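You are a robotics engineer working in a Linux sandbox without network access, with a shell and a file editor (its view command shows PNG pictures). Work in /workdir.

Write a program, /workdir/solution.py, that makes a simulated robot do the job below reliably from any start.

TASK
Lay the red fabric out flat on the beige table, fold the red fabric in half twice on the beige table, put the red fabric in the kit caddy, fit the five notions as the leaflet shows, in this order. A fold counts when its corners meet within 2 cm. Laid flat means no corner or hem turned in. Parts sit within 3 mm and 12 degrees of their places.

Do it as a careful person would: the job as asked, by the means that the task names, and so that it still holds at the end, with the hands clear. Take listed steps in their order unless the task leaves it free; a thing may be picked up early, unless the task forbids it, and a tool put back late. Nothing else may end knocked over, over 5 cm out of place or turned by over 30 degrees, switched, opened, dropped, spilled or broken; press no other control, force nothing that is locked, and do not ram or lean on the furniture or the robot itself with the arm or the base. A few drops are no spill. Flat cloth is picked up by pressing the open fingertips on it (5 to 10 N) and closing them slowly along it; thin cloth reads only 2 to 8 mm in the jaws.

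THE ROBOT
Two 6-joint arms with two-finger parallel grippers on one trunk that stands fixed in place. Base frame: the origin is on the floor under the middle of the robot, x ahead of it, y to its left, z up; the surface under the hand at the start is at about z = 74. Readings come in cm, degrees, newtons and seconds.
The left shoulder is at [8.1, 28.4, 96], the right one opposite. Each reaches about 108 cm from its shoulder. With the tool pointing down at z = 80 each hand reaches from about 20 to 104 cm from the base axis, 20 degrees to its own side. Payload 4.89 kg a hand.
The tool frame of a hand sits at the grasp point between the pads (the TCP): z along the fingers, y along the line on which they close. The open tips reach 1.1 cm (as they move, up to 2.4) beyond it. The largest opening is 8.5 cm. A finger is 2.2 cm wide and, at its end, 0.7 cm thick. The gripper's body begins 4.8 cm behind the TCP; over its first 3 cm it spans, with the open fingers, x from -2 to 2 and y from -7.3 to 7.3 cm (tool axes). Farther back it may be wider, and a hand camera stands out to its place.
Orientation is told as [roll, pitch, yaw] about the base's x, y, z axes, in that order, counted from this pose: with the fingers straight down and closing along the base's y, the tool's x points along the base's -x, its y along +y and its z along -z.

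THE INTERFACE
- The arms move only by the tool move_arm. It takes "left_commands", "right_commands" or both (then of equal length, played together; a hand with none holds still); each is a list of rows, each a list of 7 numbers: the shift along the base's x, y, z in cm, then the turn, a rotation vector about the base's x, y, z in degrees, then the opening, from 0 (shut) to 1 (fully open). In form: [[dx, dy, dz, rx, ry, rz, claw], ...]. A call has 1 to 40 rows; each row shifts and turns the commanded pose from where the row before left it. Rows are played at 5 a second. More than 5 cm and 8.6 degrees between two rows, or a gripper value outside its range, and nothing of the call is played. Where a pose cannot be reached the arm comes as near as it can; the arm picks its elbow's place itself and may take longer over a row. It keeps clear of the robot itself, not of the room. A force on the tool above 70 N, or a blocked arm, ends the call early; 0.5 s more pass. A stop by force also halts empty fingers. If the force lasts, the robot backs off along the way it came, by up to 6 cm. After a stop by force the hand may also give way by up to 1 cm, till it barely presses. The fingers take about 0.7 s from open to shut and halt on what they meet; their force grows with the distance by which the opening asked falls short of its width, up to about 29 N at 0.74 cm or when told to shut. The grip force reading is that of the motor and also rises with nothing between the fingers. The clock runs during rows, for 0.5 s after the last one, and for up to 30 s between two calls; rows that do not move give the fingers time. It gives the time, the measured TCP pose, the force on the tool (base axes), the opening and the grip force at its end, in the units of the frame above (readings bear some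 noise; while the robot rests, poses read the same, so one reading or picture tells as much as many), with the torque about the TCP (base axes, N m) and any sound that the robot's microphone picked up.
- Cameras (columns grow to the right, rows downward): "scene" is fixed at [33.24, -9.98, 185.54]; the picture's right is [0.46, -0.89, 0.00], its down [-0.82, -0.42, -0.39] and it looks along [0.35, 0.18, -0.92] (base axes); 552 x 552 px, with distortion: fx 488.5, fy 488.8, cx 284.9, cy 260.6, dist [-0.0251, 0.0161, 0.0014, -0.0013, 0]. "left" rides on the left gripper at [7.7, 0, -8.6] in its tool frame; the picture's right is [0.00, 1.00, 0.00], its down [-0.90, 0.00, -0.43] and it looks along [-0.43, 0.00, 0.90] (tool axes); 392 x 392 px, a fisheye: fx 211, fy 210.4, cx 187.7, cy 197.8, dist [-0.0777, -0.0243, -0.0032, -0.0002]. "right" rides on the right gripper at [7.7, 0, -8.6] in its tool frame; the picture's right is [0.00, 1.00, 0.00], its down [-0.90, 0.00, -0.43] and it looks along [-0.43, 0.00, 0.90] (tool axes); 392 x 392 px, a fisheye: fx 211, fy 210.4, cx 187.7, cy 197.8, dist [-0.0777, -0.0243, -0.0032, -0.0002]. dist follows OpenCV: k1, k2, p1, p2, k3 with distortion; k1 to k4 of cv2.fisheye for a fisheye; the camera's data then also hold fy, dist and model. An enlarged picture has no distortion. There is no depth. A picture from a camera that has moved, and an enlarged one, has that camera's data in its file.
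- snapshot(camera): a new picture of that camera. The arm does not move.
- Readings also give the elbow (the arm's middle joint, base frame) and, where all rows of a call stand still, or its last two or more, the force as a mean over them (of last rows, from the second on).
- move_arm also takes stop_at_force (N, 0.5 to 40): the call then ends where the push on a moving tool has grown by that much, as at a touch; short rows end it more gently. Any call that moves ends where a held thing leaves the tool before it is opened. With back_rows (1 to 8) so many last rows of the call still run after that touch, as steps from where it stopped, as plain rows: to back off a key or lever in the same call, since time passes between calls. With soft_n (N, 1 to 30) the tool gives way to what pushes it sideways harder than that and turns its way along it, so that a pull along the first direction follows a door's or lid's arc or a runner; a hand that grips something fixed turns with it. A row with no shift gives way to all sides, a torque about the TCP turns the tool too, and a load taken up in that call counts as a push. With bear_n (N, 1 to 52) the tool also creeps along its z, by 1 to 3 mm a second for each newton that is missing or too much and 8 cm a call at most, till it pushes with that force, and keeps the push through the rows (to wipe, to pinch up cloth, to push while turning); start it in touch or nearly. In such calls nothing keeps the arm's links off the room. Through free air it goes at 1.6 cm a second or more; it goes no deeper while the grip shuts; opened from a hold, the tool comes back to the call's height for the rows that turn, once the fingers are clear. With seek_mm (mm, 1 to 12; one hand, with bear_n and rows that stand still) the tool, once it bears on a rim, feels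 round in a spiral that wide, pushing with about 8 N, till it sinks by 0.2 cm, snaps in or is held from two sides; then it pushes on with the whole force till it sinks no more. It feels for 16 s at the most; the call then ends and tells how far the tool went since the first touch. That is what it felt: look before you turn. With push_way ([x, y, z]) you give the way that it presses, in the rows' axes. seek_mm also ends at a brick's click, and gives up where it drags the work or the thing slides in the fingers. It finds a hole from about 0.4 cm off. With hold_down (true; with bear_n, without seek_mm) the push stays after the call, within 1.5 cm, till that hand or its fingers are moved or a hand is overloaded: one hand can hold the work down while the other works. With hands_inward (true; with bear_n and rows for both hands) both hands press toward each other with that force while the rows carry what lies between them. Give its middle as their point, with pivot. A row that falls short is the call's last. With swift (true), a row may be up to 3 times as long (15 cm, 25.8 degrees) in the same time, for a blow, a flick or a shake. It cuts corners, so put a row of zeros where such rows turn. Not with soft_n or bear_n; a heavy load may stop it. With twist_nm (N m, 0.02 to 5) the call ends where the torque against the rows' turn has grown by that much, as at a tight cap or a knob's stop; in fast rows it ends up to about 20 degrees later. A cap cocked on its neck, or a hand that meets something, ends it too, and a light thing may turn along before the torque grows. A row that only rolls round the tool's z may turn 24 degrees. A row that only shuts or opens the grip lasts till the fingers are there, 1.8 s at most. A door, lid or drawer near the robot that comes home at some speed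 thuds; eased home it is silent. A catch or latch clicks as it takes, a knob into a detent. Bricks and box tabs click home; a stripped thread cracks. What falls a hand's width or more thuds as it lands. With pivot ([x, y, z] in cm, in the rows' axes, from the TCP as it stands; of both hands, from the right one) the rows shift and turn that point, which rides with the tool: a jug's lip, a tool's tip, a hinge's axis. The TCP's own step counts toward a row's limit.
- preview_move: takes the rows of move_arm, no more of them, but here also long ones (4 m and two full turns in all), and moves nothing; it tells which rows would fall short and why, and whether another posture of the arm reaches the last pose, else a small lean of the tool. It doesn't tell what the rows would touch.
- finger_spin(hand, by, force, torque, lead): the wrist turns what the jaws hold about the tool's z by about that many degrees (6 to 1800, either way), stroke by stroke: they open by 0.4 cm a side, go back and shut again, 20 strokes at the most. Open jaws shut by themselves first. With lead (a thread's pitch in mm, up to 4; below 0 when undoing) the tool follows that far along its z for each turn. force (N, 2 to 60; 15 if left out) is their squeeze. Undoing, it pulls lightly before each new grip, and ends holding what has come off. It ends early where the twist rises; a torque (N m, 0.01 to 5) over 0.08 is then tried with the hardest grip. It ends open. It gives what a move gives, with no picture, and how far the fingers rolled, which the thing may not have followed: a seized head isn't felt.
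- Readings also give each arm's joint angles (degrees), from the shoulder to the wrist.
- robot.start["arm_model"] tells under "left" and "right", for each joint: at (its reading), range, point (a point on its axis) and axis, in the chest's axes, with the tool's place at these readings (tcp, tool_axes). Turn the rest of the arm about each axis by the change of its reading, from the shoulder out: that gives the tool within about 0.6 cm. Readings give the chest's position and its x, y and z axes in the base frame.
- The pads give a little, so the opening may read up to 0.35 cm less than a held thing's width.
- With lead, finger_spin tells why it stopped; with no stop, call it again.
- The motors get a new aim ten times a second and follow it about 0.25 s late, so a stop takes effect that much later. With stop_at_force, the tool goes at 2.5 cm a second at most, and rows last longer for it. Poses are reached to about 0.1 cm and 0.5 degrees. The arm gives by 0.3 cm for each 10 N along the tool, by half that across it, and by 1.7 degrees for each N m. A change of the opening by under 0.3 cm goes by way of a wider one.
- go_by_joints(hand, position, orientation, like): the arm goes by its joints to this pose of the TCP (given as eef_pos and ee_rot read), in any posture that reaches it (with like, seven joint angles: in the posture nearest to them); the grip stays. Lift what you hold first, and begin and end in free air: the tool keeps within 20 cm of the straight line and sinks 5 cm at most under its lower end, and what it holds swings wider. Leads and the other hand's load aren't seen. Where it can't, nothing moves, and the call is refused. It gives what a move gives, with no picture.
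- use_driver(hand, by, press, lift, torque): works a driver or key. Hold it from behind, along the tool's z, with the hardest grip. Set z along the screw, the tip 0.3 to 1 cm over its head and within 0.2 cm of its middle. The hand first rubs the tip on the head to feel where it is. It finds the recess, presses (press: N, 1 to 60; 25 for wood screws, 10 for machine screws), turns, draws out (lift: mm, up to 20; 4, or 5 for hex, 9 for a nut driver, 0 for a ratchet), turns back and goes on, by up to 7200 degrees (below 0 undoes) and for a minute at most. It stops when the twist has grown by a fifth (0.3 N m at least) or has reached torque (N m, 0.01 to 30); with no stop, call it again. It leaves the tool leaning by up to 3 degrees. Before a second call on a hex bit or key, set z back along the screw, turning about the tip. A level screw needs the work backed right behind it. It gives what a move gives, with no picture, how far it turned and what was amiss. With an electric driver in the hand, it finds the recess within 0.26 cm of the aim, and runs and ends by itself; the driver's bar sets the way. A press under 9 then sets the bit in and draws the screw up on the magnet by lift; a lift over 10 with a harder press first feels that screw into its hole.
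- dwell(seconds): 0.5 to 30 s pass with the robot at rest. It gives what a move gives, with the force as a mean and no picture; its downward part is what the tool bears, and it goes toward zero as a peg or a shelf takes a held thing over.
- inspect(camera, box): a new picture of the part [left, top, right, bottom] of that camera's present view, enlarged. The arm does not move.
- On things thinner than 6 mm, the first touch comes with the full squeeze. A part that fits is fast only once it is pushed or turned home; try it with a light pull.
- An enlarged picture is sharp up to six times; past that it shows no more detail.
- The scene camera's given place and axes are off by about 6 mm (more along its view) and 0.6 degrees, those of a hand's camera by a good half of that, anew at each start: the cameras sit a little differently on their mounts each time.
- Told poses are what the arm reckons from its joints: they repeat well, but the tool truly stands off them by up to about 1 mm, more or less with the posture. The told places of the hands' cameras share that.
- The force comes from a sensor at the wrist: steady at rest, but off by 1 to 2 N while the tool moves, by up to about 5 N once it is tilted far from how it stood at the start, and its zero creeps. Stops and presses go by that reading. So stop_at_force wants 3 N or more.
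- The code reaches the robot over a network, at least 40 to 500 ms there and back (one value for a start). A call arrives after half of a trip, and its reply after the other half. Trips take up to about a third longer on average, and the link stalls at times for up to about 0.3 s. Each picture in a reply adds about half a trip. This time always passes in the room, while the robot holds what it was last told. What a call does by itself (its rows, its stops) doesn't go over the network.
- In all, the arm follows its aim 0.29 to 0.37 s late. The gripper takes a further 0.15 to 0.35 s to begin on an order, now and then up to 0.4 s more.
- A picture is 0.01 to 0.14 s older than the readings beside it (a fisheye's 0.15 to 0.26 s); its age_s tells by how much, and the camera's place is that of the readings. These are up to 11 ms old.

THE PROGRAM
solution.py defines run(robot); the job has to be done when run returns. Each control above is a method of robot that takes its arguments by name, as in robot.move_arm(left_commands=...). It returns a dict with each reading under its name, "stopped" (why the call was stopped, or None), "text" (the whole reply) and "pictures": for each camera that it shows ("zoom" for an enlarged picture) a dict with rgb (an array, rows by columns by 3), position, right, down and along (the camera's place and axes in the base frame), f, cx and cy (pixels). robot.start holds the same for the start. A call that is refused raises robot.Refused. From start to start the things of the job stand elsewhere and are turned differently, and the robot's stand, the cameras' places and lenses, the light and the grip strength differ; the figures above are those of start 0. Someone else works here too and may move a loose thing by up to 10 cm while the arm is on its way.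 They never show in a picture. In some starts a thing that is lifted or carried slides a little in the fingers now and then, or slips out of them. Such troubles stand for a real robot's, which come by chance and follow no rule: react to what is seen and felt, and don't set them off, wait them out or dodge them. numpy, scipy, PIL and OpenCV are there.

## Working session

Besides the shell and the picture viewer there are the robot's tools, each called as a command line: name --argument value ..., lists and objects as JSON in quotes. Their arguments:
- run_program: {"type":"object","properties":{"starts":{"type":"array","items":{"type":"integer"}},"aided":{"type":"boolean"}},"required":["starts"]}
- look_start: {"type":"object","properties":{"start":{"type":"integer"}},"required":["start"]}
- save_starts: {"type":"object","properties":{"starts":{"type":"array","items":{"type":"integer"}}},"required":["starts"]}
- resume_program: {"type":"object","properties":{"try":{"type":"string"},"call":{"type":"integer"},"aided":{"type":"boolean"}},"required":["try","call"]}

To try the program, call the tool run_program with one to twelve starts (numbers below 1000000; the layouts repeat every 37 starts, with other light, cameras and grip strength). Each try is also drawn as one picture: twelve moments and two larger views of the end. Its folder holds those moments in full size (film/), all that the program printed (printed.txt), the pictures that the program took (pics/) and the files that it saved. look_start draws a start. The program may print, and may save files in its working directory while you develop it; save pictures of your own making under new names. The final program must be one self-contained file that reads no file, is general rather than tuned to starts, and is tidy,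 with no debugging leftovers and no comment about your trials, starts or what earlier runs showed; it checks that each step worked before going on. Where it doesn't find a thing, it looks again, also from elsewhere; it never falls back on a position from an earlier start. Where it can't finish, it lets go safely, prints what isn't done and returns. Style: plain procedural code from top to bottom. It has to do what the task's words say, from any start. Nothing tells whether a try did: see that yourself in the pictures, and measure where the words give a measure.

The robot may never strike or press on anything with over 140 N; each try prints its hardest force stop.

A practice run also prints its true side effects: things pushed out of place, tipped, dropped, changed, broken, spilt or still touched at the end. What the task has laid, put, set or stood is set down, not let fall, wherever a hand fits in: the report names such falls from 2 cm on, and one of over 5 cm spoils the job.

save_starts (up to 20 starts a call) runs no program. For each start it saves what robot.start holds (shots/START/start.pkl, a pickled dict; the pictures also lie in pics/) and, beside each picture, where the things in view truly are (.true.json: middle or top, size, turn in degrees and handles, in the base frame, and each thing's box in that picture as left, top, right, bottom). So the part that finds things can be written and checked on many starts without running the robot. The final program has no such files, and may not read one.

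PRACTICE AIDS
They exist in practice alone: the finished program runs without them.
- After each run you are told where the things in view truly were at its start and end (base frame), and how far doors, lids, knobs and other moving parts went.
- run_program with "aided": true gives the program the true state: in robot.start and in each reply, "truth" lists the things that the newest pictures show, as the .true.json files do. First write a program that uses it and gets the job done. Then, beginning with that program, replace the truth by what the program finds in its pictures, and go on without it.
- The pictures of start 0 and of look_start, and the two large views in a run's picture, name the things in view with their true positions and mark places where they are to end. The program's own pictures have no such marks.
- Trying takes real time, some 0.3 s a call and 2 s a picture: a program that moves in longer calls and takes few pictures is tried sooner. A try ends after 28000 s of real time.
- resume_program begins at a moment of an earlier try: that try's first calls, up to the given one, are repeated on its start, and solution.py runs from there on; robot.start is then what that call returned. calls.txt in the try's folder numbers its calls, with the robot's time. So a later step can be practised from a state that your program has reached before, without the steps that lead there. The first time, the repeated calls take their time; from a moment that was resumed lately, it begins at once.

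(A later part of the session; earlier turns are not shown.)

```bash
cd /workdir && wc -l src/*.py && cat src/a_base.py src/b_scene.py
```

```text
  251 src/a_base.py
  159 src/b_scene.py
  316 src/c_notions.py
  374 src/d_spread.py
  160 src/e_fold.py
   44 src/f_run.py
 1304 total
"""Lay the red fabric flat, fold it twice, put it in the kit caddy and fit the five notions.

Lengths are in cm, angles in degrees, places in the robot's base frame.
"""
import re

import cv2
import numpy as np
from scipy import ndimage
from scipy.optimize import least_squares
from scipy.spatial.transform import Rotation

HANDS = ("left", "right")
SIDE = {"left": 1, "right": -1}
TABLE = 74.0
WIDE = 8.5
UP = np.array([0.0, 0.0, 1.0])

# What the program knows so far: the robot, its last readings and the places it has found.
KNOWN = {}


# ---------------------------------------------------------------- geometry

def rpy(roll=0, pitch=0, yaw=0):
    return Rotation.from_euler("xyz", [roll, pitch, yaw], degrees=True)


def heading(angle):
    """Level unit vector (x, y) at that angle from the base's x."""
    return np.array([np.cos(np.radians(angle)), np.sin(np.radians(angle))])


def angle_of(vector):
    return float(np.degrees(np.arctan2(vector[1], vector[0])))


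def wrap(angle, period=360, middle=0):
    return (angle - middle + period / 2) % period - period / 2 + middle


def length(vector):
    return float(np.linalg.norm(vector))


def above(xy, height):
    """The point that high over the table top."""
    return np.array([xy[0], xy[1], TABLE + height])


def lean(toward, tilt, yaw):
    """Tool orientation: turned by yaw, then tilted so that the fingers point toward an angle."""
    return Rotation.from_rotvec([*(tilt * heading(toward - 90)), 0], degrees=True) * rpy(yaw=yaw)


def placed(pose, points):
    """Points given in a thing's own frame, for the thing at pose (x, y, turn)."""
    return rpy(yaw=pose[2]).apply(points) + [pose[0], pose[1], 0]


def tip_reach(gap):
    """How far the fingertips stand beyond the TCP at that opening."""
    return 2.4 - 5.7 * (1 - np.sqrt(1 - (gap / 11.4 - 0.1) ** 2))


# ---------------------------------------------------------------- moving

def position(hand):
    return np.array(KNOWN["readings"][hand + "_eef_pos"], float)


def orientation(hand):
    return rpy(*KNOWN["readings"][hand + "_ee_rot"])


def opening(hand):
    return KNOWN["readings"][hand + "_opening"]


def tilt_and_yaw(hand, turned):
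    """An orientation as a level rotation vector and a yaw that lies within the wrist's range."""
    _, _, z, w = turned.as_quat()
    yaw = wrap(np.degrees(2 * np.arctan2(z, w)), middle=-15 * SIDE[hand])
    return np.array([*(turned * rpy(yaw=-yaw)).as_rotvec(degrees=True)[:2], yaw])


def rows_through(ways, step, turn):
    """Rows from where the hands are through their waypoints, and the pose that each row ends at."""
    now = {hand: (position(hand), orientation(hand), KNOWN["gap"][hand]) for hand in ways}
    rows, poses = {hand: [] for hand in ways}, {hand: [] for hand in ways}
    for index in range(max(map(len, ways.values()))):
        legs, count = {}, 1
        for hand, way in ways.items():
            given = way[index] if index < len(way) else ()
            given = (given if isinstance(given, tuple) else (given,)) + (None,) * 3
            goal = [old if new is None else new for old, new in zip(now[hand], given)]
            first, last = (np.array([*pose[0], *tilt_and_yaw(hand, pose[1])]) for pose in (now[hand], goal))
            legs[hand] = first, last, goal[2]
            change = last - first
            needed = max(length(change[:3]) / step, (length(change[3:5]) + abs(change[5])) / turn)
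            count = max(count, int(np.ceil(needed - 1e-6)))
        for hand, (first, last, gap) in legs.items():
            for between in np.linspace(first, last, count + 1)[1:]:
                turned = Rotation.from_rotvec([*between[3:5], 0], degrees=True) * rpy(yaw=between[5])
                twist = (turned * now[hand][1].inv()).as_rotvec(degrees=True)
                rows[hand].append([*(between[:3] - now[hand][0]), *twist, gap / WIDE])
                now[hand] = (between[:3], turned, gap)
                poses[hand].append(now[hand])
    return rows, poses


def as_commands(rows):
    return {hand + "_commands": np.array(rows[hand][:40], float).tolist() for hand in rows}


def reachable(ways):
    rows, _ = rows_through(ways, step=20, turn=40)
    return "would fall short" not in KNOWN["robot"].preview_move(**as_commands(rows))["text"]


def move(ways, step=4.5, turn=8, rest=0, **options):
    """Move hands together through waypoints: a place, or a tuple (place, orientation, gap).

    What a waypoint leaves out stays as it is. Tells whether a touch that was asked for ended the move.
    """
    longest = max(map(len, ways.values()))
    ways = {hand: list(way) + [()] * (longest - len(way) + rest) for hand, way in ways.items()}
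    while any(ways.values()):
        rows, poses = rows_through(ways, step, turn)
        reply = KNOWN["readings"] = KNOWN["robot"].move_arm(**as_commands(rows), **options)
        cut = re.search(r"stopped in row (\d+)", reply["text"])
        done = int(cut.group(1)) if cut else 40
        for hand in ways:
            KNOWN["gap"][hand] = poses[hand][:done][-1][2]
        if "out of reach" in reply["text"]:
            raise RuntimeError("a pose is out of reach")
        if reply["stopped"] and "left the tool" not in reply["text"]:
            if "stop_at_force" in options:
                return True
            raise RuntimeError("an arm met something")
        ways = {hand: poses[hand][done:] for hand in poses}
    return False


def move_exactly(hand, place, turned, gap=None, step=4.5):
    move({hand: [(place, turned, gap)]}, step, rest=1)
    for _ in range(3):
        askew = np.degrees((turned * orientation(hand).inv()).magnitude())
        if length(position(hand) - place) < 0.07 and askew < 0.4:
            return
        move({hand: [(place, turned)]}, rest=1)


def outward(hand, place):
    """The angle at which a place lies from that arm's root."""
    return angle_of([place[0] - 6, place[1] - 42 * SIDE[hand]])


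def hover(hand, place, turned):
    """Take the open hand to a pose for looking; where that is too far, look from nearer by."""
    toward = outward(hand, place)
    for back in (0, 2, 4, 7, 10, 14):
        ways = {hand: [(place - [*(back * heading(toward)), 0], lean(toward, 2 * back, 0) * turned, WIDE)]}
        if reachable(ways):
            break
    move(ways, rest=2)


# ---------------------------------------------------------------- cameras

def project(picture, points):
    """Pixels (column, row) at which a picture shows these points."""
    x, y, z = np.moveaxis((np.asarray(points, float) - picture["position"]) @ picture["axes"], -1, 0)
    if picture.get("model") == "fisheye":
        radius = np.hypot(x, y) + 1e-9
        off_axis = np.minimum(np.arctan2(radius, z), 1.4)
        scale = off_axis * np.polyval([*picture["dist"][::-1], 1], off_axis ** 2) / radius
    else:
        scale = 1 / np.maximum(z, 1e-3)
    return np.stack([picture["f"] * x * scale + picture["cx"],
                     picture.get("fy", picture["f"]) * y * scale + picture["cy"]], -1)


def mounted(picture, mount):
    """The picture with its camera's told place corrected by a shift and turn in the camera's axes."""
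    told = picture.get("told", picture["position"])
    axes = np.column_stack([picture["right"], picture["down"], picture["along"]])
    turn = Rotation.from_rotvec(mount[3:], degrees=True).as_matrix()
    return dict(picture, told=told, position=told + axes @ mount[:3], axes=axes @ turn)


def note_cameras(start):
    """Remember how each hand's camera sits on its tool, and its colour cast."""
    for hand in HANDS:
        KNOWN["mount"][hand] = np.zeros(6)
        picture = mounted(start["pictures"][hand], np.zeros(6))
        to_tool = orientation(hand).inv().as_matrix()
        KNOWN["lens"][hand] = dict(picture, axes=to_tool @ picture["axes"],
                                   position=to_tool @ (picture["position"] - position(hand)))
        pixels = picture["rgb"].reshape(-1, 3).astype(float)
        top, bottom = pixels.max(1), pixels.min(1)
        grey = pixels[(top > 60) & (top < 240) & (bottom > 0.7 * top)]
        KNOWN["cast"][hand] = np.median(grey / grey.mean(1, keepdims=True), 0)


def develop(hand, picture):
    balanced = (picture["rgb"] / KNOWN["cast"][hand]).astype(np.float32)
    return dict(mounted(picture, KNOWN["mount"][hand]), colour=balanced)


def snapshot(hand):
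    return develop(hand, KNOWN["robot"].snapshot(camera=hand)["pictures"][hand])


def close_up(hand, middle, half):
    """An enlarged picture of the box that reaches by half (x, y, z) to each side of middle."""
    box = middle + np.array(half) * [[x, y, z] for x in (-1, 0, 1) for y in (-1, 0, 1) for z in (-1, 1)]
    lens = KNOWN["lens"][hand]
    pixels = project(lens, orientation(hand).inv().apply(box - position(hand)))
    size = len(lens["rgb"])
    reach = int(np.clip(np.ptp(pixels, axis=0).max() / 2, size / 12, 0.38 * size))
    column, row = np.clip((pixels.min(0) + pixels.max(0)) / 2, reach, size - reach).astype(int).tolist()
    reply = KNOWN["robot"].inspect(camera=hand, box=[column - reach, row - reach, column + reach, row + reach])
    return develop(hand, reply["pictures"]["zoom"])


def in_view(picture, points):
    """Which of the points a picture shows, leaving out the part that the hand's own fingers can hide."""
    pixels = project(picture, points)
    x, y, z = np.moveaxis((points - picture["position"]) @ picture["axes"], -1, 0)
    framed = np.all((pixels > 1) & (pixels < len(picture["rgb"]) - 2), -1)
    return framed & (y < 0.2 * z) & (np.hypot(x, y) < 1.9 * z)


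def sample(picture, values, points):
    """The values of an image that belongs to the picture, at a 2-d array of points in the room."""
    pixels = project(picture, points).astype(np.float32)
    return cv2.remap(values.astype(np.float32), pixels[..., 0], pixels[..., 1], cv2.INTER_LINEAR)


def grid(low, high, height, cell):
    """Points of a level rectangle: rows run along x, columns along y."""
    x, y = np.meshgrid(np.arange(low[0], high[0], cell), np.arange(low[1], high[1], cell), indexing="ij")
    return np.stack([x, y, np.full_like(x, TABLE + height)], -1)


def begin(robot):
    KNOWN.update(robot=robot, readings=robot.start, mount={}, lens={}, cast={}, places={}, lying={}, fitted=[], heap=[])
    KNOWN["gap"] = {hand: min(opening(hand), WIDE) for hand in HANDS}
    note_cameras(robot.start)


# ---------------------------------------------------------------- the table and the caddy

# The caddy's own frame: origin midway along its row of seats, x toward the tray, y along the row.
MAT_TOP = 0.3
SEAT_FLOOR = 1.2
STRIP_TOP = 2.2
TRAY_RIM = 3.7
TRAY_FLOOR = 1.1
TRAY_MIDDLE = 14.6
HALF_WIDTH = 13.7

# In the leaflet's order. seat: place along the row; tint: hue, hue range and least saturation of the
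# part that gives it away; mark: height of that part; area: how large it shows; grip: height of the tips.
NOTIONS = {
    "tape measure": dict(seat=2.7, radius=2.5, height=2.2, tint=(60, 17, 0.35), mark=2.0, area=(14, 30), grip=1.15),
    "pincushion": dict(seat=9.8, radius=2.4, height=4.1, tint=(125, 40, 0.18), mark=4.0, area=(0.3, 2), grip=1.2),
    "chalk liner": dict(seat=-7.1, radius=0.75, height=6.0, tint=(217, 20, 0.3), mark=2.0, area=(0.8, 9), grip=2.6,
                        barrel=4.0),
    "glue pen": dict(seat=-3.0, radius=1.0, height=7.2, tint=(272, 28, 0.2), mark=2.3, area=(1.5, 14), grip=3.4,
                     barrel=5.0),
    "thimble": dict(seat=-11.0, radius=1.0, height=2.3, tint=(45, 10, 0.5), mark=1.0, area=(1.5, 7), grip=0.45),
}
WOOD = (35, 10, 0.2)
TOMATO = (359, 12, 0.6)


def outline(first, last, height):
    """Edge points along a straight outline: place, normal to its right, and 1 to mark an outline."""
    points = np.linspace(above(first, height), above(last, height), int(2 * length(np.subtract(last, first))))
    normal = [*heading(angle_of(np.subtract(last, first)) - 90), 0]
    return np.hstack([points, np.tile([*normal, 1], (len(points), 1))])


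def caddy_edges():
    edges = [outline((-4, 13), (-4, -13), STRIP_TOP),
             outline((-3.5, -HALF_WIDTH), (3, -HALF_WIDTH), STRIP_TOP),
             outline((3, HALF_WIDTH), (-3.5, HALF_WIDTH), STRIP_TOP)]
    for name, notion in NOTIONS.items():
        if name != "thimble" and name not in KNOWN["fitted"]:
            spokes = np.array([[*heading(angle), 0] for angle in range(0, 360, 12)])
            rim = above((0, notion["seat"]), STRIP_TOP) + (notion["radius"] + 0.04) * spokes
            edges.append(np.hstack([rim, -spokes, np.zeros((len(rim), 1))]))
    return np.vstack(edges)


def table_edges():
    return np.vstack([outline((0, 40), (0, 1), 0), outline((1, 0), (35, 0), 0)])


def match_edges(picture, edges, pose, span):
    """Where, within span of each edge point, the picture darkens most steeply."""
    points, normals = placed(pose, edges[:, :3]), rpy(yaw=pose[2]).apply(edges[:, 3:6])
    steps = np.arange(-span - 0.3, span + 0.3, 0.02)
    profiles = sample(picture, picture["colour"].mean(-1), points[:, None] + steps[:, None] * normals[:, None])
    fall = -ndimage.gaussian_filter1d(profiles, 3 + 3 * span, order=1) * (abs(steps) < span) / 0.02
    offset = steps[fall.argmax(1)]
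    side_shows = (edges[:, 6] > 0) & (np.sum((picture["position"] - points) * normals, 1) > 0)
    good = in_view(picture, points) & ~side_shows & (fall.max(1) > 15) & (abs(offset) < span - 0.03)
    found = points + offset[:, None] * normals
    pixels = project(picture, found)
    across = (project(picture, found + 0.1 * np.cross(UP, normals)) - pixels) @ [[0, 1], [-1, 0]]
    across /= np.linalg.norm(across, axis=1, keepdims=True) + 1e-9
    return edges[good, :3], pixels[good], across[good]


def fit_edges(pictures, edges, pose, mount, spans, calibrate=False):
    """Refine a thing's pose, and on request the camera's mount, till its edges lie on those seen.

    Gives the pose, the mount and the share of edge points in view that fit.
    """
    def misses(guess, matches):
        seen = [np.sum((project(mounted(picture, guess[3:]), placed(guess, points)) - pixels) * across, 1)
                for picture, (points, pixels, across) in zip(pictures, matches) if len(points)]
        return np.concatenate([*seen, guess[:3] - pose, (guess[3:] - mount) * (1 if calibrate else 1000)])

    guess = np.array([*pose, *mount], float)
    for span in spans:
        matches = [match_edges(mounted(picture, guess[3:]), edges, guess, span) for picture in pictures]
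        guess = least_squares(misses, guess, args=(matches,), loss="cauchy", f_scale=2 * span).x
    shown = sum(in_view(picture, placed(guess, edges[:, :3])).sum() for picture in pictures)
    return guess[:3], guess[3:], np.sum(abs(misses(guess, matches)[:-9]) < 1) / max(shown, 50)


def tinted(colour, tint):
    """Which pixels have that tint."""
    hue, saturation, value = cv2.split(cv2.cvtColor(cv2.GaussianBlur(colour, (0, 0), 1), cv2.COLOR_RGB2HSV))
    return (abs(wrap(hue - tint[0])) < tint[1]) & (saturation > tint[2]) & (saturation * value > 10)


def largest_patch(mask):
    labels, count = ndimage.label(mask)
    return labels == 1 + np.argmax(np.bincount(labels.ravel())[1:]) if count else mask


def spot_caddy(picture):
    """The caddy's rough pose from the largest patch of wood, or None."""
    points = grid((30, -30), (125, 95), STRIP_TOP + 0.5, 0.25)
    wood = ndimage.binary_fill_holes(tinted(sample(picture, picture["colour"], points), WOOD))
    patch = points[largest_patch(ndimage.binary_opening(wood, np.ones((17, 17))))]
    if len(patch) < 300 / 0.25 ** 2:
        return None
    turn = wrap(cv2.minAreaRect(patch[:, :2].astype(np.float32))[2], 90)
    low, high = np.percentile(rpy(yaw=-turn).apply(patch), (2, 98), axis=0)
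    if abs(high[1] - low[1] - 1.92 * HALF_WIDTH) > 2.5:
        return None
    return np.array([*rpy(yaw=turn).apply([low[0] + 3.5, (low[1] + high[1]) / 2, 0])[:2], turn])


def find_caddy(calibrate=False):
    """Find the caddy with the left camera; on request, look from more sides to learn the camera's mount."""
    views = [(0, -4, 12, 90), (0, 11, 12, 90)]
    if calibrate:
        views += [(2, 10, 22, 90), (7, 0, 22, 0), (2, -8, 22, -90), (0, -11, 12, -90), (0, 4, 12, -90)]
    for lookout in ((66, 32), (78, 30), (58, 45), (62, 15)):
        hover("left", above(lookout, 30), rpy())
        pose = spot_caddy(snapshot("left"))
        if pose is None:
            continue
        pictures = []
        for x, y, height, yaw in views:
            hover("left", placed(pose, above((x, y), height)), rpy(yaw=pose[2] + yaw))
            middle, half = ((0, 6.5 * np.sign(y)), 7.5) if height < 15 else ((0, 0), 12)
            pictures.append(close_up("left", placed(pose, above(middle, STRIP_TOP)), (4, half, 0)))
        pose, mount, share = fit_edges(pictures, caddy_edges(), pose, KNOWN["mount"]["left"],
                                       (1.4, 1.0, 0.6, 0.3, 0.2), calibrate)
        if share > 0.55:
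            KNOWN["caddy"], KNOWN["mount"]["left"] = pose, mount
            return
    raise RuntimeError("the caddy wasn't found")


def spot_table_corner(picture):
    """Rough place of the table's front right corner: where the picture first turns bright for good."""
    points = grid(picture["position"][:2] - (40, 45), picture["position"][:2] + (25, 15), 0, 0.25)
    light = np.log(sample(picture, picture["colour"][..., 0], points) + 10)
    corner = []
    for axis in (0, 1):
        rise = ndimage.gaussian_filter1d(light, 1.5, axis, order=1) * in_view(picture, points)
        corner.append(points[0, 0, axis] + 0.25 * np.argmax(np.clip(rise, -0.05, 0.05).sum(1 - axis)))
    return np.array([*corner, 0])


def find_table():
    """Find the table's front and right edges, and learn the right camera's mount from them."""
    views = [((18, 12), 24, 0), ((12, 18), 22, 80), ((8, 14), 12, 80), ((8, 2), 22, -90), ((2, 4), 12, -150)]
    for lookout in ((0, -62), (6, -52), (-8, -70)):
        hover("right", above(KNOWN["caddy"][:2] + lookout, 30), rpy())
        pose = spot_table_corner(snapshot("right"))
        pictures = []
        for offset, height, yaw in views:
            hover("right", above(pose[:2] + offset, height), rpy(yaw=yaw))
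            pictures.append(snapshot("right"))
        pose, mount, share = fit_edges(pictures, table_edges(), pose, np.zeros(6), (2, 1.2, 0.6, 0.3), True)
        if share > 0.7:
            KNOWN["table"], KNOWN["mount"]["right"] = pose[:2], mount
            return
    raise RuntimeError("the table's corner wasn't found")
```

```bash
cd /workdir && cat src/d_spread.py
```

```text
# ---------------------------------------------------------------- seeing the fabric

LONG, SHORT = 45.0, 30.0
BLUR = 0.12  # how far the outline seen lies outside the true one
PRESS = 0.15  # how much deeper than a touch the fingertips go to press with about 6 N
LANE = 28.0  # from the table's right edge to the middle of the free part of its top


def on_table(x, y, height=0):
    """A point told from the table's front right corner."""
    return above(KNOWN["table"] + (x, y), height)


def other(hand):
    return HANDS[hand == "left"]


def rise(hand, height):
    """The waypoint that lifts a hand to at least that height."""
    return eased(hand, above(position(hand), max(position(hand)[2] - TABLE, height)), orientation(hand))


def stand_by(hand):
    """The way that takes a hand up and out of the other one's view."""
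    return [rise(hand, 16), (on_table(12, LANE + 7 + 43 * SIDE[hand], 30), rpy(), WIDE)]


def fabric_outline(picture, low, high, height):
    """The fabric's outline within a rectangle, counterclockwise with a point each 0.25 cm; or None."""
    points = grid(low, high, height, 0.1)
    red, green, blue = cv2.split(cv2.GaussianBlur(sample(picture, picture["rgb"], points), (0, 0), 1))
    pink = ((red + blue) / 2 - green > 0.035 * red + 2) & (red > blue)
    patch = largest_patch(ndimage.binary_opening(pink, iterations=2)).astype(np.uint8)
    patch = cv2.morphologyEx(patch, cv2.MORPH_CLOSE, cv2.getStructuringElement(cv2.MORPH_ELLIPSE, (35, 35)))
    contours, _ = cv2.findContours(patch, cv2.RETR_EXTERNAL, cv2.CHAIN_APPROX_NONE)
    if not contours or cv2.contourArea(contours[0]) < 60 / 0.1 ** 2:
        return None
    line = ndimage.gaussian_filter1d(points[0, 0, :2] + 0.1 * contours[0][:, 0, ::-1], 1.5, 0, mode="wrap")
    run = np.concatenate([[0], np.cumsum(np.linalg.norm(np.diff(line, axis=0), axis=1))])
    return np.column_stack([np.interp(np.arange(0, run[-1], 0.25), run, values) for values in line.T])


def look_at_fabric():
    """The fabric's outline, seen from over the table; from elsewhere too if it is missing or washed out."""
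    seen = []
    for hand, y in (("right", LANE - 2), ("left", LANE + 8), ("right", LANE - 15)):
        move({other(hand): stand_by(other(hand)), hand: [rise(hand, 16)]})
        hover(hand, on_table(22, y, 30), rpy())
        picture = snapshot(hand)
        line = fabric_outline(picture, on_table(-8, -8), on_table(48, 66), 0.3)
        if line is not None:
            rim = sample(picture, picture["rgb"][..., 0], np.array([[above(point, 0.3) for point in line]]))
            seen.append((np.mean(rim > 253), line))
            if seen[-1][0] < 0.1 or len(seen) > 1:
                break
    if not seen:
        raise RuntimeError("the fabric wasn't found")
    return min(seen, key=lambda view: view[0])[1]


def area_of(line):
    return cv2.contourArea(line.astype(np.float32))


def box_of(line, along):
    """The rectangle that fits an outline: middle, and direction, length and width of the axis nearest along."""
    chords = (np.roll(line, -24, 0) - line) @ [1, 1j]
    turn = wrap(np.degrees(np.angle(np.sum(chords ** 4))) / 4, 90, along)
    axes = np.array([heading(turn), heading(turn + 90)])
    low, high = np.transpose([(np.median(values[values < values.min() + 2]), np.median(values[values > values.max() - 2]))
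                              for values in axes @ line.T])
    return (low + high) / 2 @ axes, turn, *(high - low - 2 * BLUR)


def tips_of(line):
    """Where an outline comes to a point: place, direction into the fabric and angle between the two edges."""
    def edges(near, far):
        ahead, behind = (np.roll(line, way * far, 0) - np.roll(line, way * near, 0) for way in (-1, 1))
        first, last = (np.degrees(np.arctan2(edge[:, 1], edge[:, 0])) for edge in (ahead, behind))
        return first, (last - first) % 360

    _, bend = edges(0, 10)
    first, angle = edges(2, 16)
    sharpest = (bend == ndimage.minimum_filter1d(bend, 17, mode="wrap")) & (bend < 150)
    return [dict(place=line[index], inward=first[index] + angle[index] / 2, angle=angle[index])
            for index in np.flatnonzero(sharpest)]


def outermost_tip(line, hand):
    """The tip that stands out most on that hand's side, the sharper the better."""
    return max(tips_of(line), key=lambda tip: SIDE[hand] * tip["place"][1] - max(tip["angle"] - 95, 0) / 6)


def square_tips(line):
    return [tip for tip in tips_of(line) if abs(tip["angle"] - 90) < 20]


def long_hem(line, way):
    """The two corners, by hand, of the long hem that lies free farthest along x (way 1) or against it (-1)."""
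    def along_edge(tip, far):
        return abs(abs(wrap(angle_of(far["place"] - tip["place"]) - tip["inward"])) - 45) < 20

    tips = sorted(square_tips(line), key=lambda tip: -tip["place"][1])
    hems = [dict(left=left, right=right) for index, left in enumerate(tips) for right in tips[index + 1:]
            if -5 < length(left["place"] - right["place"]) - LONG < 1.5
            and along_edge(left, right) and along_edge(right, left)
            and min(left["place"][0], right["place"][0]) > KNOWN["table"][0] - 0.5]
    return max(hems, key=lambda hem: way * (hem["left"]["place"] + hem["right"]["place"])[0], default=None)


def straight_hem(line, way):
    """Like long_hem, for fabric that lies open: told from its sides, since a corner may be bent up."""
    middle, turn, deep, wide = box_of(line, 0)
    return {hand: dict(place=placed([*middle, turn], [way * deep / 2, side * wide / 2, 0])[:2],
                       inward=turn + angle_of((-way, -side))) for hand, side in SIDE.items()}


def heap_points(line):
    """Points that lie well inside the fabric's outline."""
    points = grid(line.min(0), line.max(0), 0, 1).reshape(-1, 3)[:, :2]
    return [point for point in points if cv2.pointPolygonTest(line.astype(np.float32), point.tolist(), True) > 3.5]


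# ---------------------------------------------------------------- laying the fabric flat

def within_reach(hand, place, turned):
    return length(place + 24 * turned.apply(UP) - (6, 42 * SIDE[hand], 94)) < 89


def eased(hand, place, turned):
    """A waypoint whose tool leans outward just enough for the arm to reach it."""
    for tilt in range(0, 61, 3):
        leaning = lean(outward(hand, place), tilt, 0) * turned
        if within_reach(hand, place, leaning):
            break
    return place, leaning


def touch_down(hand, spots, yaw, gap):
    """Bring both fingertips down on the fabric at the first spot, leaning so as to reach the others too."""
    if length((position(other(hand)) - above(spots[0], 0))[:2]) < 36 and position(other(hand))[2] > TABLE + 8:
        if not holds_fabric(other(hand)):
            move({other(hand): stand_by(other(hand))})
    for yaw, tilt in [(way, tilt) for way in (yaw, outward(hand, spots[0])) for tilt in range(0, 41, 4)]:
        turned = lean(wrap(yaw, 180, outward(hand, spots[0])), tilt, yaw)
        back = tip_reach(gap) * turned.apply(UP) + 1.1 * np.sin(np.radians(tilt)) * UP
        if all(within_reach(hand, above(spot, 5) + back, turned) for spot in spots):
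            move({hand: [rise(hand, 14), (*eased(hand, above(spots[0], 12) + back, turned), gap),
                         (above(spots[0], 5) + back, turned), above(spots[0], 1.4) + back]}, rest=1)
            return move({hand: [above(spots[0], -0.8) + back]}, step=0.25, stop_at_force=4)
    return False


def holds_fabric(hand):
    return 0.06 < opening(hand) < 2


def pinch(hand, tip, inset=1.8):
    """Pinch a tip of the fabric up from the table. Tells whether the jaws hold it."""
    gaps = np.linspace(4, 0, 9)
    yaw = wrap(tip["inward"], 180, -90 * SIDE[hand])
    if not touch_down(hand, [tip["place"] + inset * heading(tip["inward"])], yaw, gaps[0]):
        return False
    pressed, turned = position(hand) - (PRESS + tip_reach(gaps[0])) * UP, orientation(hand)
    move({hand: [(pressed + tip_reach(gap) * UP, rpy(yaw=2 * (gaps[0] - gap)) * turned, gap) for gap in gaps]}, rest=4)
    move({hand: [position(hand) + 0.3 * UP, (), (), position(hand) + 3 * UP]}, step=1.5)
    return holds_fabric(hand)


def shake(hands, swing):
    """Shake the hanging fabric back and forth, so that its folds fall out."""
    rows = [[share * swing, 0, 0, 0, 0, 0, 0] for share in (0.5, -1, 0, 1, 0, -1, 0, 1, 0, -0.5, 0, 0, 0, 0)]
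    KNOWN["readings"] = KNOWN["robot"].move_arm(swift=True, **{hand + "_commands": rows for hand in hands})


def release_fabric(hands):
    """Lower what the hands hold of the fabric to the table, open them and lift them off."""
    hands = list(filter(holds_fabric, hands))
    if hands:
        places = {hand: np.clip(position(hand), on_table(10, 5, 4), on_table(32, 52, 4)) for hand in hands}
        move({hand: [rise(hand, 5), eased(hand, places[hand], orientation(hand)), (None, None, 4.0)]
              for hand in hands}, step=3, rest=4)
        move({hand: [rise(hand, 14)] for hand in hands}, step=2)


def trail(hand):
    """Let the fabric hang from one hand, then draw it aside so that its lowest tip trails on the table."""
    side = SIDE[hand]

    def waypoint(y, height):
        return eased(hand, on_table(19, LANE + side * y, height), lean(-25 * side, 0.6 * height, -90 * side))

    move({hand: [rise(hand, 15), waypoint(3, 35), waypoint(3, 62)]})
    shake([hand], 9)
    move({hand: [waypoint(-12, 58), waypoint(-8, 50), waypoint(8, 36), waypoint(28, 26)]}, step=3)
    return holds_fabric(hand)


def look_past_holder(hand):
    """The fabric's outline as this hand sees it while the other one holds on; or None."""
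    move({hand: [rise(hand, 14)]})
    hover(hand, on_table(20, LANE + 13 * SIDE[hand], 26), rpy())
    return fabric_outline(snapshot(hand), on_table(-2, -2), on_table(46, 60), 0.3)


def pinch_next(hand, choose):
    """While the other hand holds on, look at the fabric and pinch the tip that choose picks from its outline."""
    for inset in (1.8, 2.2, 2.6):
        line = look_past_holder(hand)
        tip = line is not None and choose(line, hand)
        if not tip or not holds_fabric(other(hand)):
            return False
        if pinch(hand, tip, inset):
            return True
    return False


def hem_end(line, hand):
    """Of the two corners that trail behind a diagonal, the one that a long hem joins to the other hand."""
    held = position(other(hand))[:2]
    tips = [tip for tip in square_tips(line) if tip["place"][0] < held[0] - 10 and length(tip["place"] - held) > 31]
    return min(tips, key=lambda tip: tip["place"][0], default=None)


def held_apart(span, *way):
    """Waypoints of the two hands as they carry the fabric between them through pairs of x and height."""
    return {hand: [eased(hand, on_table(x, LANE + side * span / 2, height), rpy(yaw=-90 * side)) for x, height in way]
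            for hand, side in SIDE.items()}


def hang_between_hands(span):
    """Lift the fabric by two tips and draw it nearly taut. Gives the distance between the hands, or 0."""
    slack = min(length(position("left") - position("right")) - 2, span - 6)
    move({hand: [rise(hand, 24)] for hand in HANDS})
    move(held_apart(slack, (14, 36)), rest=2)
    if move(held_apart(span, (14, 36)), step=0.4, stop_at_force=3.5):
        span = length(position("left") - position("right")) - 1
        move(held_apart(span, (14, 36)))
    return span if all(map(holds_fabric, HANDS)) else 0


def shake_loose(hand, span):
    """Shake the fabric with its held hem nearly upright, so that no flap stays draped over that hem."""
    side, lower = SIDE[hand], other(hand)
    move({hand: [eased(hand, on_table(14, LANE + 0.2 * side * span, 62), lean(-25 * side, 35, -90 * side))],
          lower: [eased(lower, on_table(14, LANE - 0.25 * side * span, 62 - 0.75 * span),
                        lean(90 * side, 45, 90 * side))]})
    shake(HANDS, 9)
    move(held_apart(span - 4, (14, 40)))


def let_hem_fall(hand):
    away = position(hand) + (-1, 4 * SIDE[hand], 1)
    move({hand: [(None, None, 3.0)]}, rest=4)
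    move({hand: [away, above(away, 14)]}, step=1.5)


def lay_over_edge(hand):
    """Draw the fabric by a long hem toward the robot and let that hem hang free over the table's edge.

    The hand named lets go only once the other one has seen the fabric lie open.
    """
    span = hang_between_hands(LONG - 3.2)
    if span > LONG - 8:
        shake(HANDS, 8)
        move(held_apart(span, (32, 35), (32, 34), (22, 22), (6, 9), (-2.5, 4), (-3.2, 1)), step=2.5)
        let_hem_fall(other(hand))
        line = look_past_holder(other(hand))
        if line is not None and long_hem(line, 1):
            let_hem_fall(hand)


def reach_long_hem(hand):
    """From any hold of this hand, get a long hem's ends into both hands. Tells whether both hold on.

    The other hand takes the corner that hangs lowest. Laid down by the diagonal between the hands, the
    fabric shows its other two corners, and this hand changes over to one of them.
    """
    span = trail(hand) and pinch_next(other(hand), outermost_tip) and hang_between_hands(np.hypot(LONG, SHORT) - 5.5)
    if not span:
        return False
    shake(HANDS, 8)
    move(held_apart(span, (-3, 32), (-3, 18), (9, 7), (29, 5)), step=3)
    release_fabric([hand])
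    span = pinch_next(hand, hem_end) and hang_between_hands(LONG - 3.2)
    if span:
        shake_loose(hand, span)
    return all(map(holds_fabric, HANDS))


def open_out(line, hand):
    """Take the fabric up and try to lay it down open, its near hem over the table's edge."""
    hem = area_of(line) > 0.7 * LONG * SHORT and long_hem(line, -1)
    if pinch(hand, hem[hand] if hem else outermost_tip(line, hand)) and hem and pinch(other(hand), hem[other(hand)]):
        lay_over_edge(hand)
    for _ in range(3):
        hand = hand if holds_fabric(hand) else other(hand)
        if not holds_fabric(hand):
            return
        move({other(hand): [(None, None, WIDE), (), (), *stand_by(other(hand))]})
        if reach_long_hem(hand):
            lay_over_edge(hand)


def slide(strokes, gap, turn):
    """Press on the fabric and slide it, turning it by an angle. strokes gives each hand's place, goal and yaw."""
    if not all(touch_down(hand, (place, goal), yaw, gap) for hand, (place, goal, yaw) in strokes.items()):
        raise RuntimeError("the fabric lies out of reach")
    ways = {}
    for hand, (place, goal, _) in strokes.items():
        pressed = position(hand) - PRESS * UP
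        ways[hand] = [pressed, (pressed + [*(goal[:2] - place[:2]), 0], rpy(yaw=turn) * orientation(hand))]
    move(ways, step=0.8, turn=5, rest=1)
    move({hand: [position(hand) + 4 * UP] for hand in strokes}, step=2)


def slide_hem(hem, x, way):
    """Draw the near (way -1) or far (1) hem by both its ends till it lies square at x from the table's edge."""
    askew = angle_of(hem["left"]["place"] - hem["right"]["place"]) - 90
    strokes = {}
    for hand in reversed(HANDS):
        inset = np.array([-3.6 * way, -2.0 * SIDE[hand], 0])
        strokes[hand] = (placed([*hem[hand]["place"], askew], inset),
                         on_table(x, LANE + SIDE[hand] * LONG / 2) + inset, -45 * SIDE[hand])
    slide(strokes, 0, -askew)


def iron(hand, corner):
    """Stroke a corner outward and press it down."""
    inward = np.array([*heading(corner["inward"]), 0])
    spots = [above(corner["place"], 0) + inset * inward for inset in (4, 1)]
    if touch_down(hand, spots, wrap(corner["inward"] + 90, 180), 0):
        touched = position(hand)
        move({hand: [touched + 0.2 * UP, touched + 0.2 * UP - 3 * inward, touched - PRESS * UP - 3 * inward]}, step=0.5, rest=3)
        move({hand: [position(hand) + 4 * UP]}, step=2)


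def corners_out(line):
    """Whether the outline reaches into all four corners of its rectangle."""
    corners = [corner["place"] for way in (1, -1) for corner in straight_hem(line, way).values()]
    return all(np.linalg.norm(line - corner, axis=1).min() < 1.1 for corner in corners)


def lies_open(line):
    _, turn, deep, wide = box_of(line, 0)
    return abs(turn) < 20 and abs(deep - SHORT) < 1.5 and abs(wide - LONG) < 1.5 and area_of(line) > 0.98 * deep * wide


def smooth_fabric():
    """If the fabric's far hem lies free, draw all of it onto the table by that hem. Gives the outline."""
    line = look_at_fabric()
    hem = long_hem(line, 1)
    if hem and area_of(line) > 0.58 * LONG * SHORT and min(end["place"][0] for end in hem.values()) > line[:, 0].mean():
        slide_hem(hem, SHORT + 2, 1)
        line = look_at_fabric()
    if lies_open(line):
        for hand in reversed(HANDS):
            for way in (1, -1):
                iron(hand, straight_hem(line, way)[hand])
        line = look_at_fabric()
    return line


def spread_fabric():
    """Lay the fabric out flat. Gives its outline."""
    for hand in ("right", "right", "left") * 3:
        line = smooth_fabric()
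        if lies_open(line) and corners_out(line) and np.all(line > KNOWN["table"]):
            return line
        open_out(line, hand)
        release_fabric(HANDS)
    raise RuntimeError("the fabric wouldn't lie flat")
```

```bash
cd /workdir && cat src/e_fold.py src/f_run.py
```

```text
# ---------------------------------------------------------------- folding and stowing the fabric

OVERHANG = 1.7  # how far a hem is slid over the table's edge, so that a finger gets under it


def hem_grip(point, inward, tilt, roll, gap=0.0, flip=-90):
    """The waypoint that puts the lower finger's inner tip on a point, the fingers tilted toward inward."""
    leaning = lean(inward, tilt, inward)
    turned = leaning * rpy(roll=roll) * rpy(yaw=flip)
    offset = leaning.apply([gap / 2, 0, 1.1 * abs(np.sin(np.radians(roll)))])
    return point + offset + tip_reach(gap) * turned.apply(UP), turned, gap


def scoop_ways(edge, inward, tilt, roll, flip=-90):
    """Ways to a hem that juts over the table's edge: one brings a finger up under it, one shuts the jaws on it."""
    def waypoint(inside, height, gap=6.0):
        return hem_grip(above(edge[:2] + inside * heading(inward), height), inward, tilt, roll, gap, flip)

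    under = [waypoint(*step) for step in ((-4, 3), (-3.6, -2.6), (-0.45, -2.8), (-0.45, -0.5), (-0.3, 0.5), (0.3, 0.75))]
    gaps = [*np.linspace(6, 0, 9), 0]
    return under, [(*waypoint(0.3, 0.75, before)[:2], gap) for before, gap in zip(gaps, gaps[1:])]


def scoop(ways):
    """Take hems from the table's edge along each hand's pair of ways; unless all hands hold, back out again."""
    move({hand: [rise(hand, 12), (under[0][0] + 6 * UP, *under[0][1:]), under[0]] for hand, (under, _) in ways.items()})
    move({hand: under for hand, (under, _) in ways.items()}, step=1, rest=1)
    move({hand: shut for hand, (_, shut) in ways.items()}, rest=3)
    if all(map(holds_fabric, ways)):
        return True
    move({hand: [*shut[::-1], (), (), under[0]] for hand, (under, shut) in ways.items()}, step=1)
    return False


def first_reachable(hand, plans):
    """Of some plans (scoop ways, then a further way), the first that the arm can follow."""
    for (under, shut), way in plans:
        if reachable({hand: [rise(hand, 12), *under, (under[1][0] - 0.8, *under[1][1:]), shut[-1], *way]}):
            return (under, shut), way
    raise RuntimeError("the fabric lies out of reach")


def lay_hem_down(hands, inward):
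    """Open the jaws a little and sweep on, so that the hem slips out and falls flat."""
    move({hand: [(None, None, 2.1)] for hand in hands}, rest=3)
    ways = {}
    for hand in hands:
        beyond = position(hand) + [*(4 * heading(inward)), 0.4]
        ways[hand] = [eased(hand, place, orientation(hand)) for place in (beyond, beyond + 5 * UP)]
    move(ways, step=1)


def fold_lengthwise(line):
    """Fold the near long hem onto the far one. Gives the fabric's outline afterward."""
    deep = box_of(line, 0)[2]
    slide_hem(straight_hem(line, -1), -OVERHANG, -1)
    line = look_at_fabric()
    move({hand: stand_by(hand) for hand in HANDS})
    plans = {}
    for hand, side in SIDE.items():
        corner = straight_hem(line, 1)[hand]["place"] - KNOWN["table"]
        overhang = deep - corner[0]
        if abs(overhang - OVERHANG) > 0.8:
            return line
        y, landing = corner[1] - 2 * side, corner[0] - overhang - 1.3
        arc = [(on_table(0.3 + (landing - 0.3) * np.sin(np.pi / 2 * share) ** 2, y, 0.8 + 10.5 * np.sin(np.pi * share)),
                share) for share in np.linspace(0, 1, 11)[1:]]
        plans[hand] = first_reachable(hand, [
            (scoop_ways(on_table(0, y), 0, tilt, roll * side, -90 * side),
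             [hem_grip(point, 0, tilt - (tilt + back) * share, roll * side, flip=-90 * side) for point, share in arc])
            for tilt, back in ((45, 20), (38, 10), (30, 0)) for roll in (0, 15, -15, 30, -30, 45)])
    if scoop({hand: plan[0] for hand, plan in plans.items()}):
        move({hand: plan[1] for hand, plan in plans.items()}, step=1.5, rest=1)
        lay_hem_down(HANDS, 0)
    return look_at_fabric()


def fold_crosswise(line):
    """Fold the strip's right end onto its left end. Gives the fabric's outline afterward."""
    middle, turn, long, _ = box_of(line, 90)
    goal = above((middle[0], KNOWN["table"][1] + 3.8 - OVERHANG), 0)
    slide({"right": (middle + (3.8 - long / 2) * heading(turn), goal, turn)}, WIDE, 90 - turn)
    line = look_at_fabric()
    middle, turn, long, _ = box_of(line, 90)
    end = middle + long / 2 * heading(turn)
    lying = (end[1] - KNOWN["table"][1]) / heading(turn)[1]
    if abs(long - lying - OVERHANG) > 0.8:
        return line
    move({"left": stand_by("left")})
    edge, landing = end - lying * heading(turn), lying - OVERHANG - 0.7
    peel = [(2, 4, 55), (8, 7, 55), (22, 9, 55), (landing - 5.4, 6, 55), (landing - 1.4, 3.5, 55),
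            (landing, 1.4, 50), (landing, 1.35, 12), (landing, 1.3, -25)]
    ways, way = first_reachable("right", [
        (scoop_ways(edge, turn, 55, roll),
         [hem_grip(above(edge + inside * heading(turn), height), turn, tilt, roll) for inside, height, tilt in peel])
        for roll in (0, -15, -30, 15, -45)])
    if scoop({"right": ways}):
        move({"right": way}, step=1.5, rest=1)
        lay_hem_down(["right"], turn)
    return look_at_fabric()


def has_size(line, long, wide):
    """Whether the fabric's layers lie on each other: it covers a rectangle of that size and hardly more."""
    turn = box_of(line, 90)[1]
    excess = np.ptp(line @ np.transpose([heading(turn), heading(turn + 90)]), axis=0) - (long, wide)
    return -1.5 < excess[0] < 2 and -1.2 < excess[1] < 1.5 and area_of(line) > 0.9 * long * wide


def fold_fabric():
    """Lay the fabric flat and fold it in half twice, beginning anew if a fold is untidy. Gives its outline."""
    for _ in range(5):
        line = fold_lengthwise(spread_fabric())
        for _ in range(3):
            if has_size(line, LONG, SHORT / 2):
                line = fold_crosswise(line)
                if has_size(line, LONG / 2, SHORT / 2):
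                    return line
    raise RuntimeError("the folds wouldn't come out even")


def take_packet(line, open_end):
    """Turn the packet's open end over the table's edge and grip all its layers. Gives its way into the tray."""
    middle, turn, long, _ = box_of(line, open_end)
    slide({"left": (middle + (long / 2 - 9) * heading(turn), on_table(9 - OVERHANG, LANE + 14), turn - 270)},
          WIDE, 180 - turn)
    middle, turn, _, _ = box_of(look_at_fabric(), 0)
    move({"right": stand_by("right")})
    edge = middle + (KNOWN["table"][0] - middle[0]) / heading(turn)[0] * heading(turn)
    lift = [(above(edge + (x, 0), height), turn, tilt) for x, height, tilt in ((2, 6, 30), (7, 16, 10), (17, 27, 0))]
    lay = [(placed(KNOWN["caddy"], above((TRAY_MIDDLE - 0.5, y), height)), KNOWN["caddy"][2] + 90, tilt)
           for y, height, tilt in ((11, 27, 0), (12, 21.5, 0), (8, 19, 5), (3, 16, 15), (-4, 9.5, 25), (-8, 2.2, 25))]
    ways, way = first_reachable("left", [
        (scoop_ways(edge, turn, 45, roll), [eased("left", *hem_grip(*pose, roll)[:2]) for pose in lift + lay])
        for roll in (0, 15, 30)])
    return way if scoop({"left": ways}) else None


def lies_in_tray():
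    tray = placed(KNOWN["caddy"], above((TRAY_MIDDLE, 0), TRAY_FLOOR))
    hover("left", tray + (6, 0, 22), rpy())
    line = fabric_outline(snapshot("left"), tray - (13, 25, 0), tray + (20, 25, 0), TRAY_FLOOR + 0.7)
    axes = np.transpose([heading(KNOWN["caddy"][2]), heading(KNOWN["caddy"][2] + 90)])
    return line is not None and np.all(abs((line - tray[:2]) @ axes) < (10.5, HALF_WIDTH))


def stow_packet(line):
    """Lay the folded fabric in the caddy's tray."""
    find_caddy()
    way = take_packet(line, 90) or take_packet(look_at_fabric(), 180) or take_packet(look_at_fabric(), 180)
    if not way:
        raise RuntimeError("the folded fabric couldn't be picked up")
    move({"left": way}, step=1.5, rest=1)
    move({"left": [(None, None, 2.1)]}, rest=3)
    back = heading(KNOWN["caddy"][2] - 90)
    move({"left": [position("left") + [*(far * back), up] for far, up in ((1.5, 0.7), (2.8, 3), (3, 10))]}, step=1)
    if not lies_in_tray():
        raise RuntimeError("the fabric doesn't lie in the tray")


# ---------------------------------------------------------------- the job

def get_ready():
    """Find the caddy, the table and the fabric, and make room for spreading it."""
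    find_caddy(calibrate=True)
    KNOWN["mat"] = KNOWN["caddy"][1]
    move({"left": [(above(KNOWN["caddy"], 30), rpy())]})
    find_table()
    KNOWN["heap"] = heap_points(look_at_fabric())
    move({"right": stand_by("right")})
    clear_table()
    KNOWN["heap"] = []


def withdraw():
    """Set down whatever a hand still holds, and lift both hands clear."""
    for hand in HANDS:
        try:
            if KNOWN["gap"][hand] == 0 and opening(hand) > 0.06:
                move({hand: [above(position(hand), 3)]}, step=0.5, stop_at_force=4)
                move({hand: [(None, None, opening(hand) + 1.5)]}, rest=3)
            move({hand: [rise(hand, 25)]}, step=2)
        except (RuntimeError, KNOWN["robot"].Refused) as trouble:
            print(f"The {hand} hand isn't clear: {trouble}.")


def run(robot):
    begin(robot)
    to_do = ["lay the fabric flat and fold it twice", "put it in the caddy", *(f"fit the {name}" for name in NOTIONS)]
    try:
        get_ready()
        packet = fold_fabric()
        to_do.pop(0)
        stow_packet(packet)
        to_do.pop(0)
        for name in NOTIONS:
            fit_notion(name)
            to_do.pop(0)
        print("The fabric is folded and in the caddy, and the five notions are fitted.")
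    except (RuntimeError, robot.Refused) as trouble:
        print(f"Stopped, as {trouble}. Not done: {', '.join(to_do)}.")
    withdraw()
```

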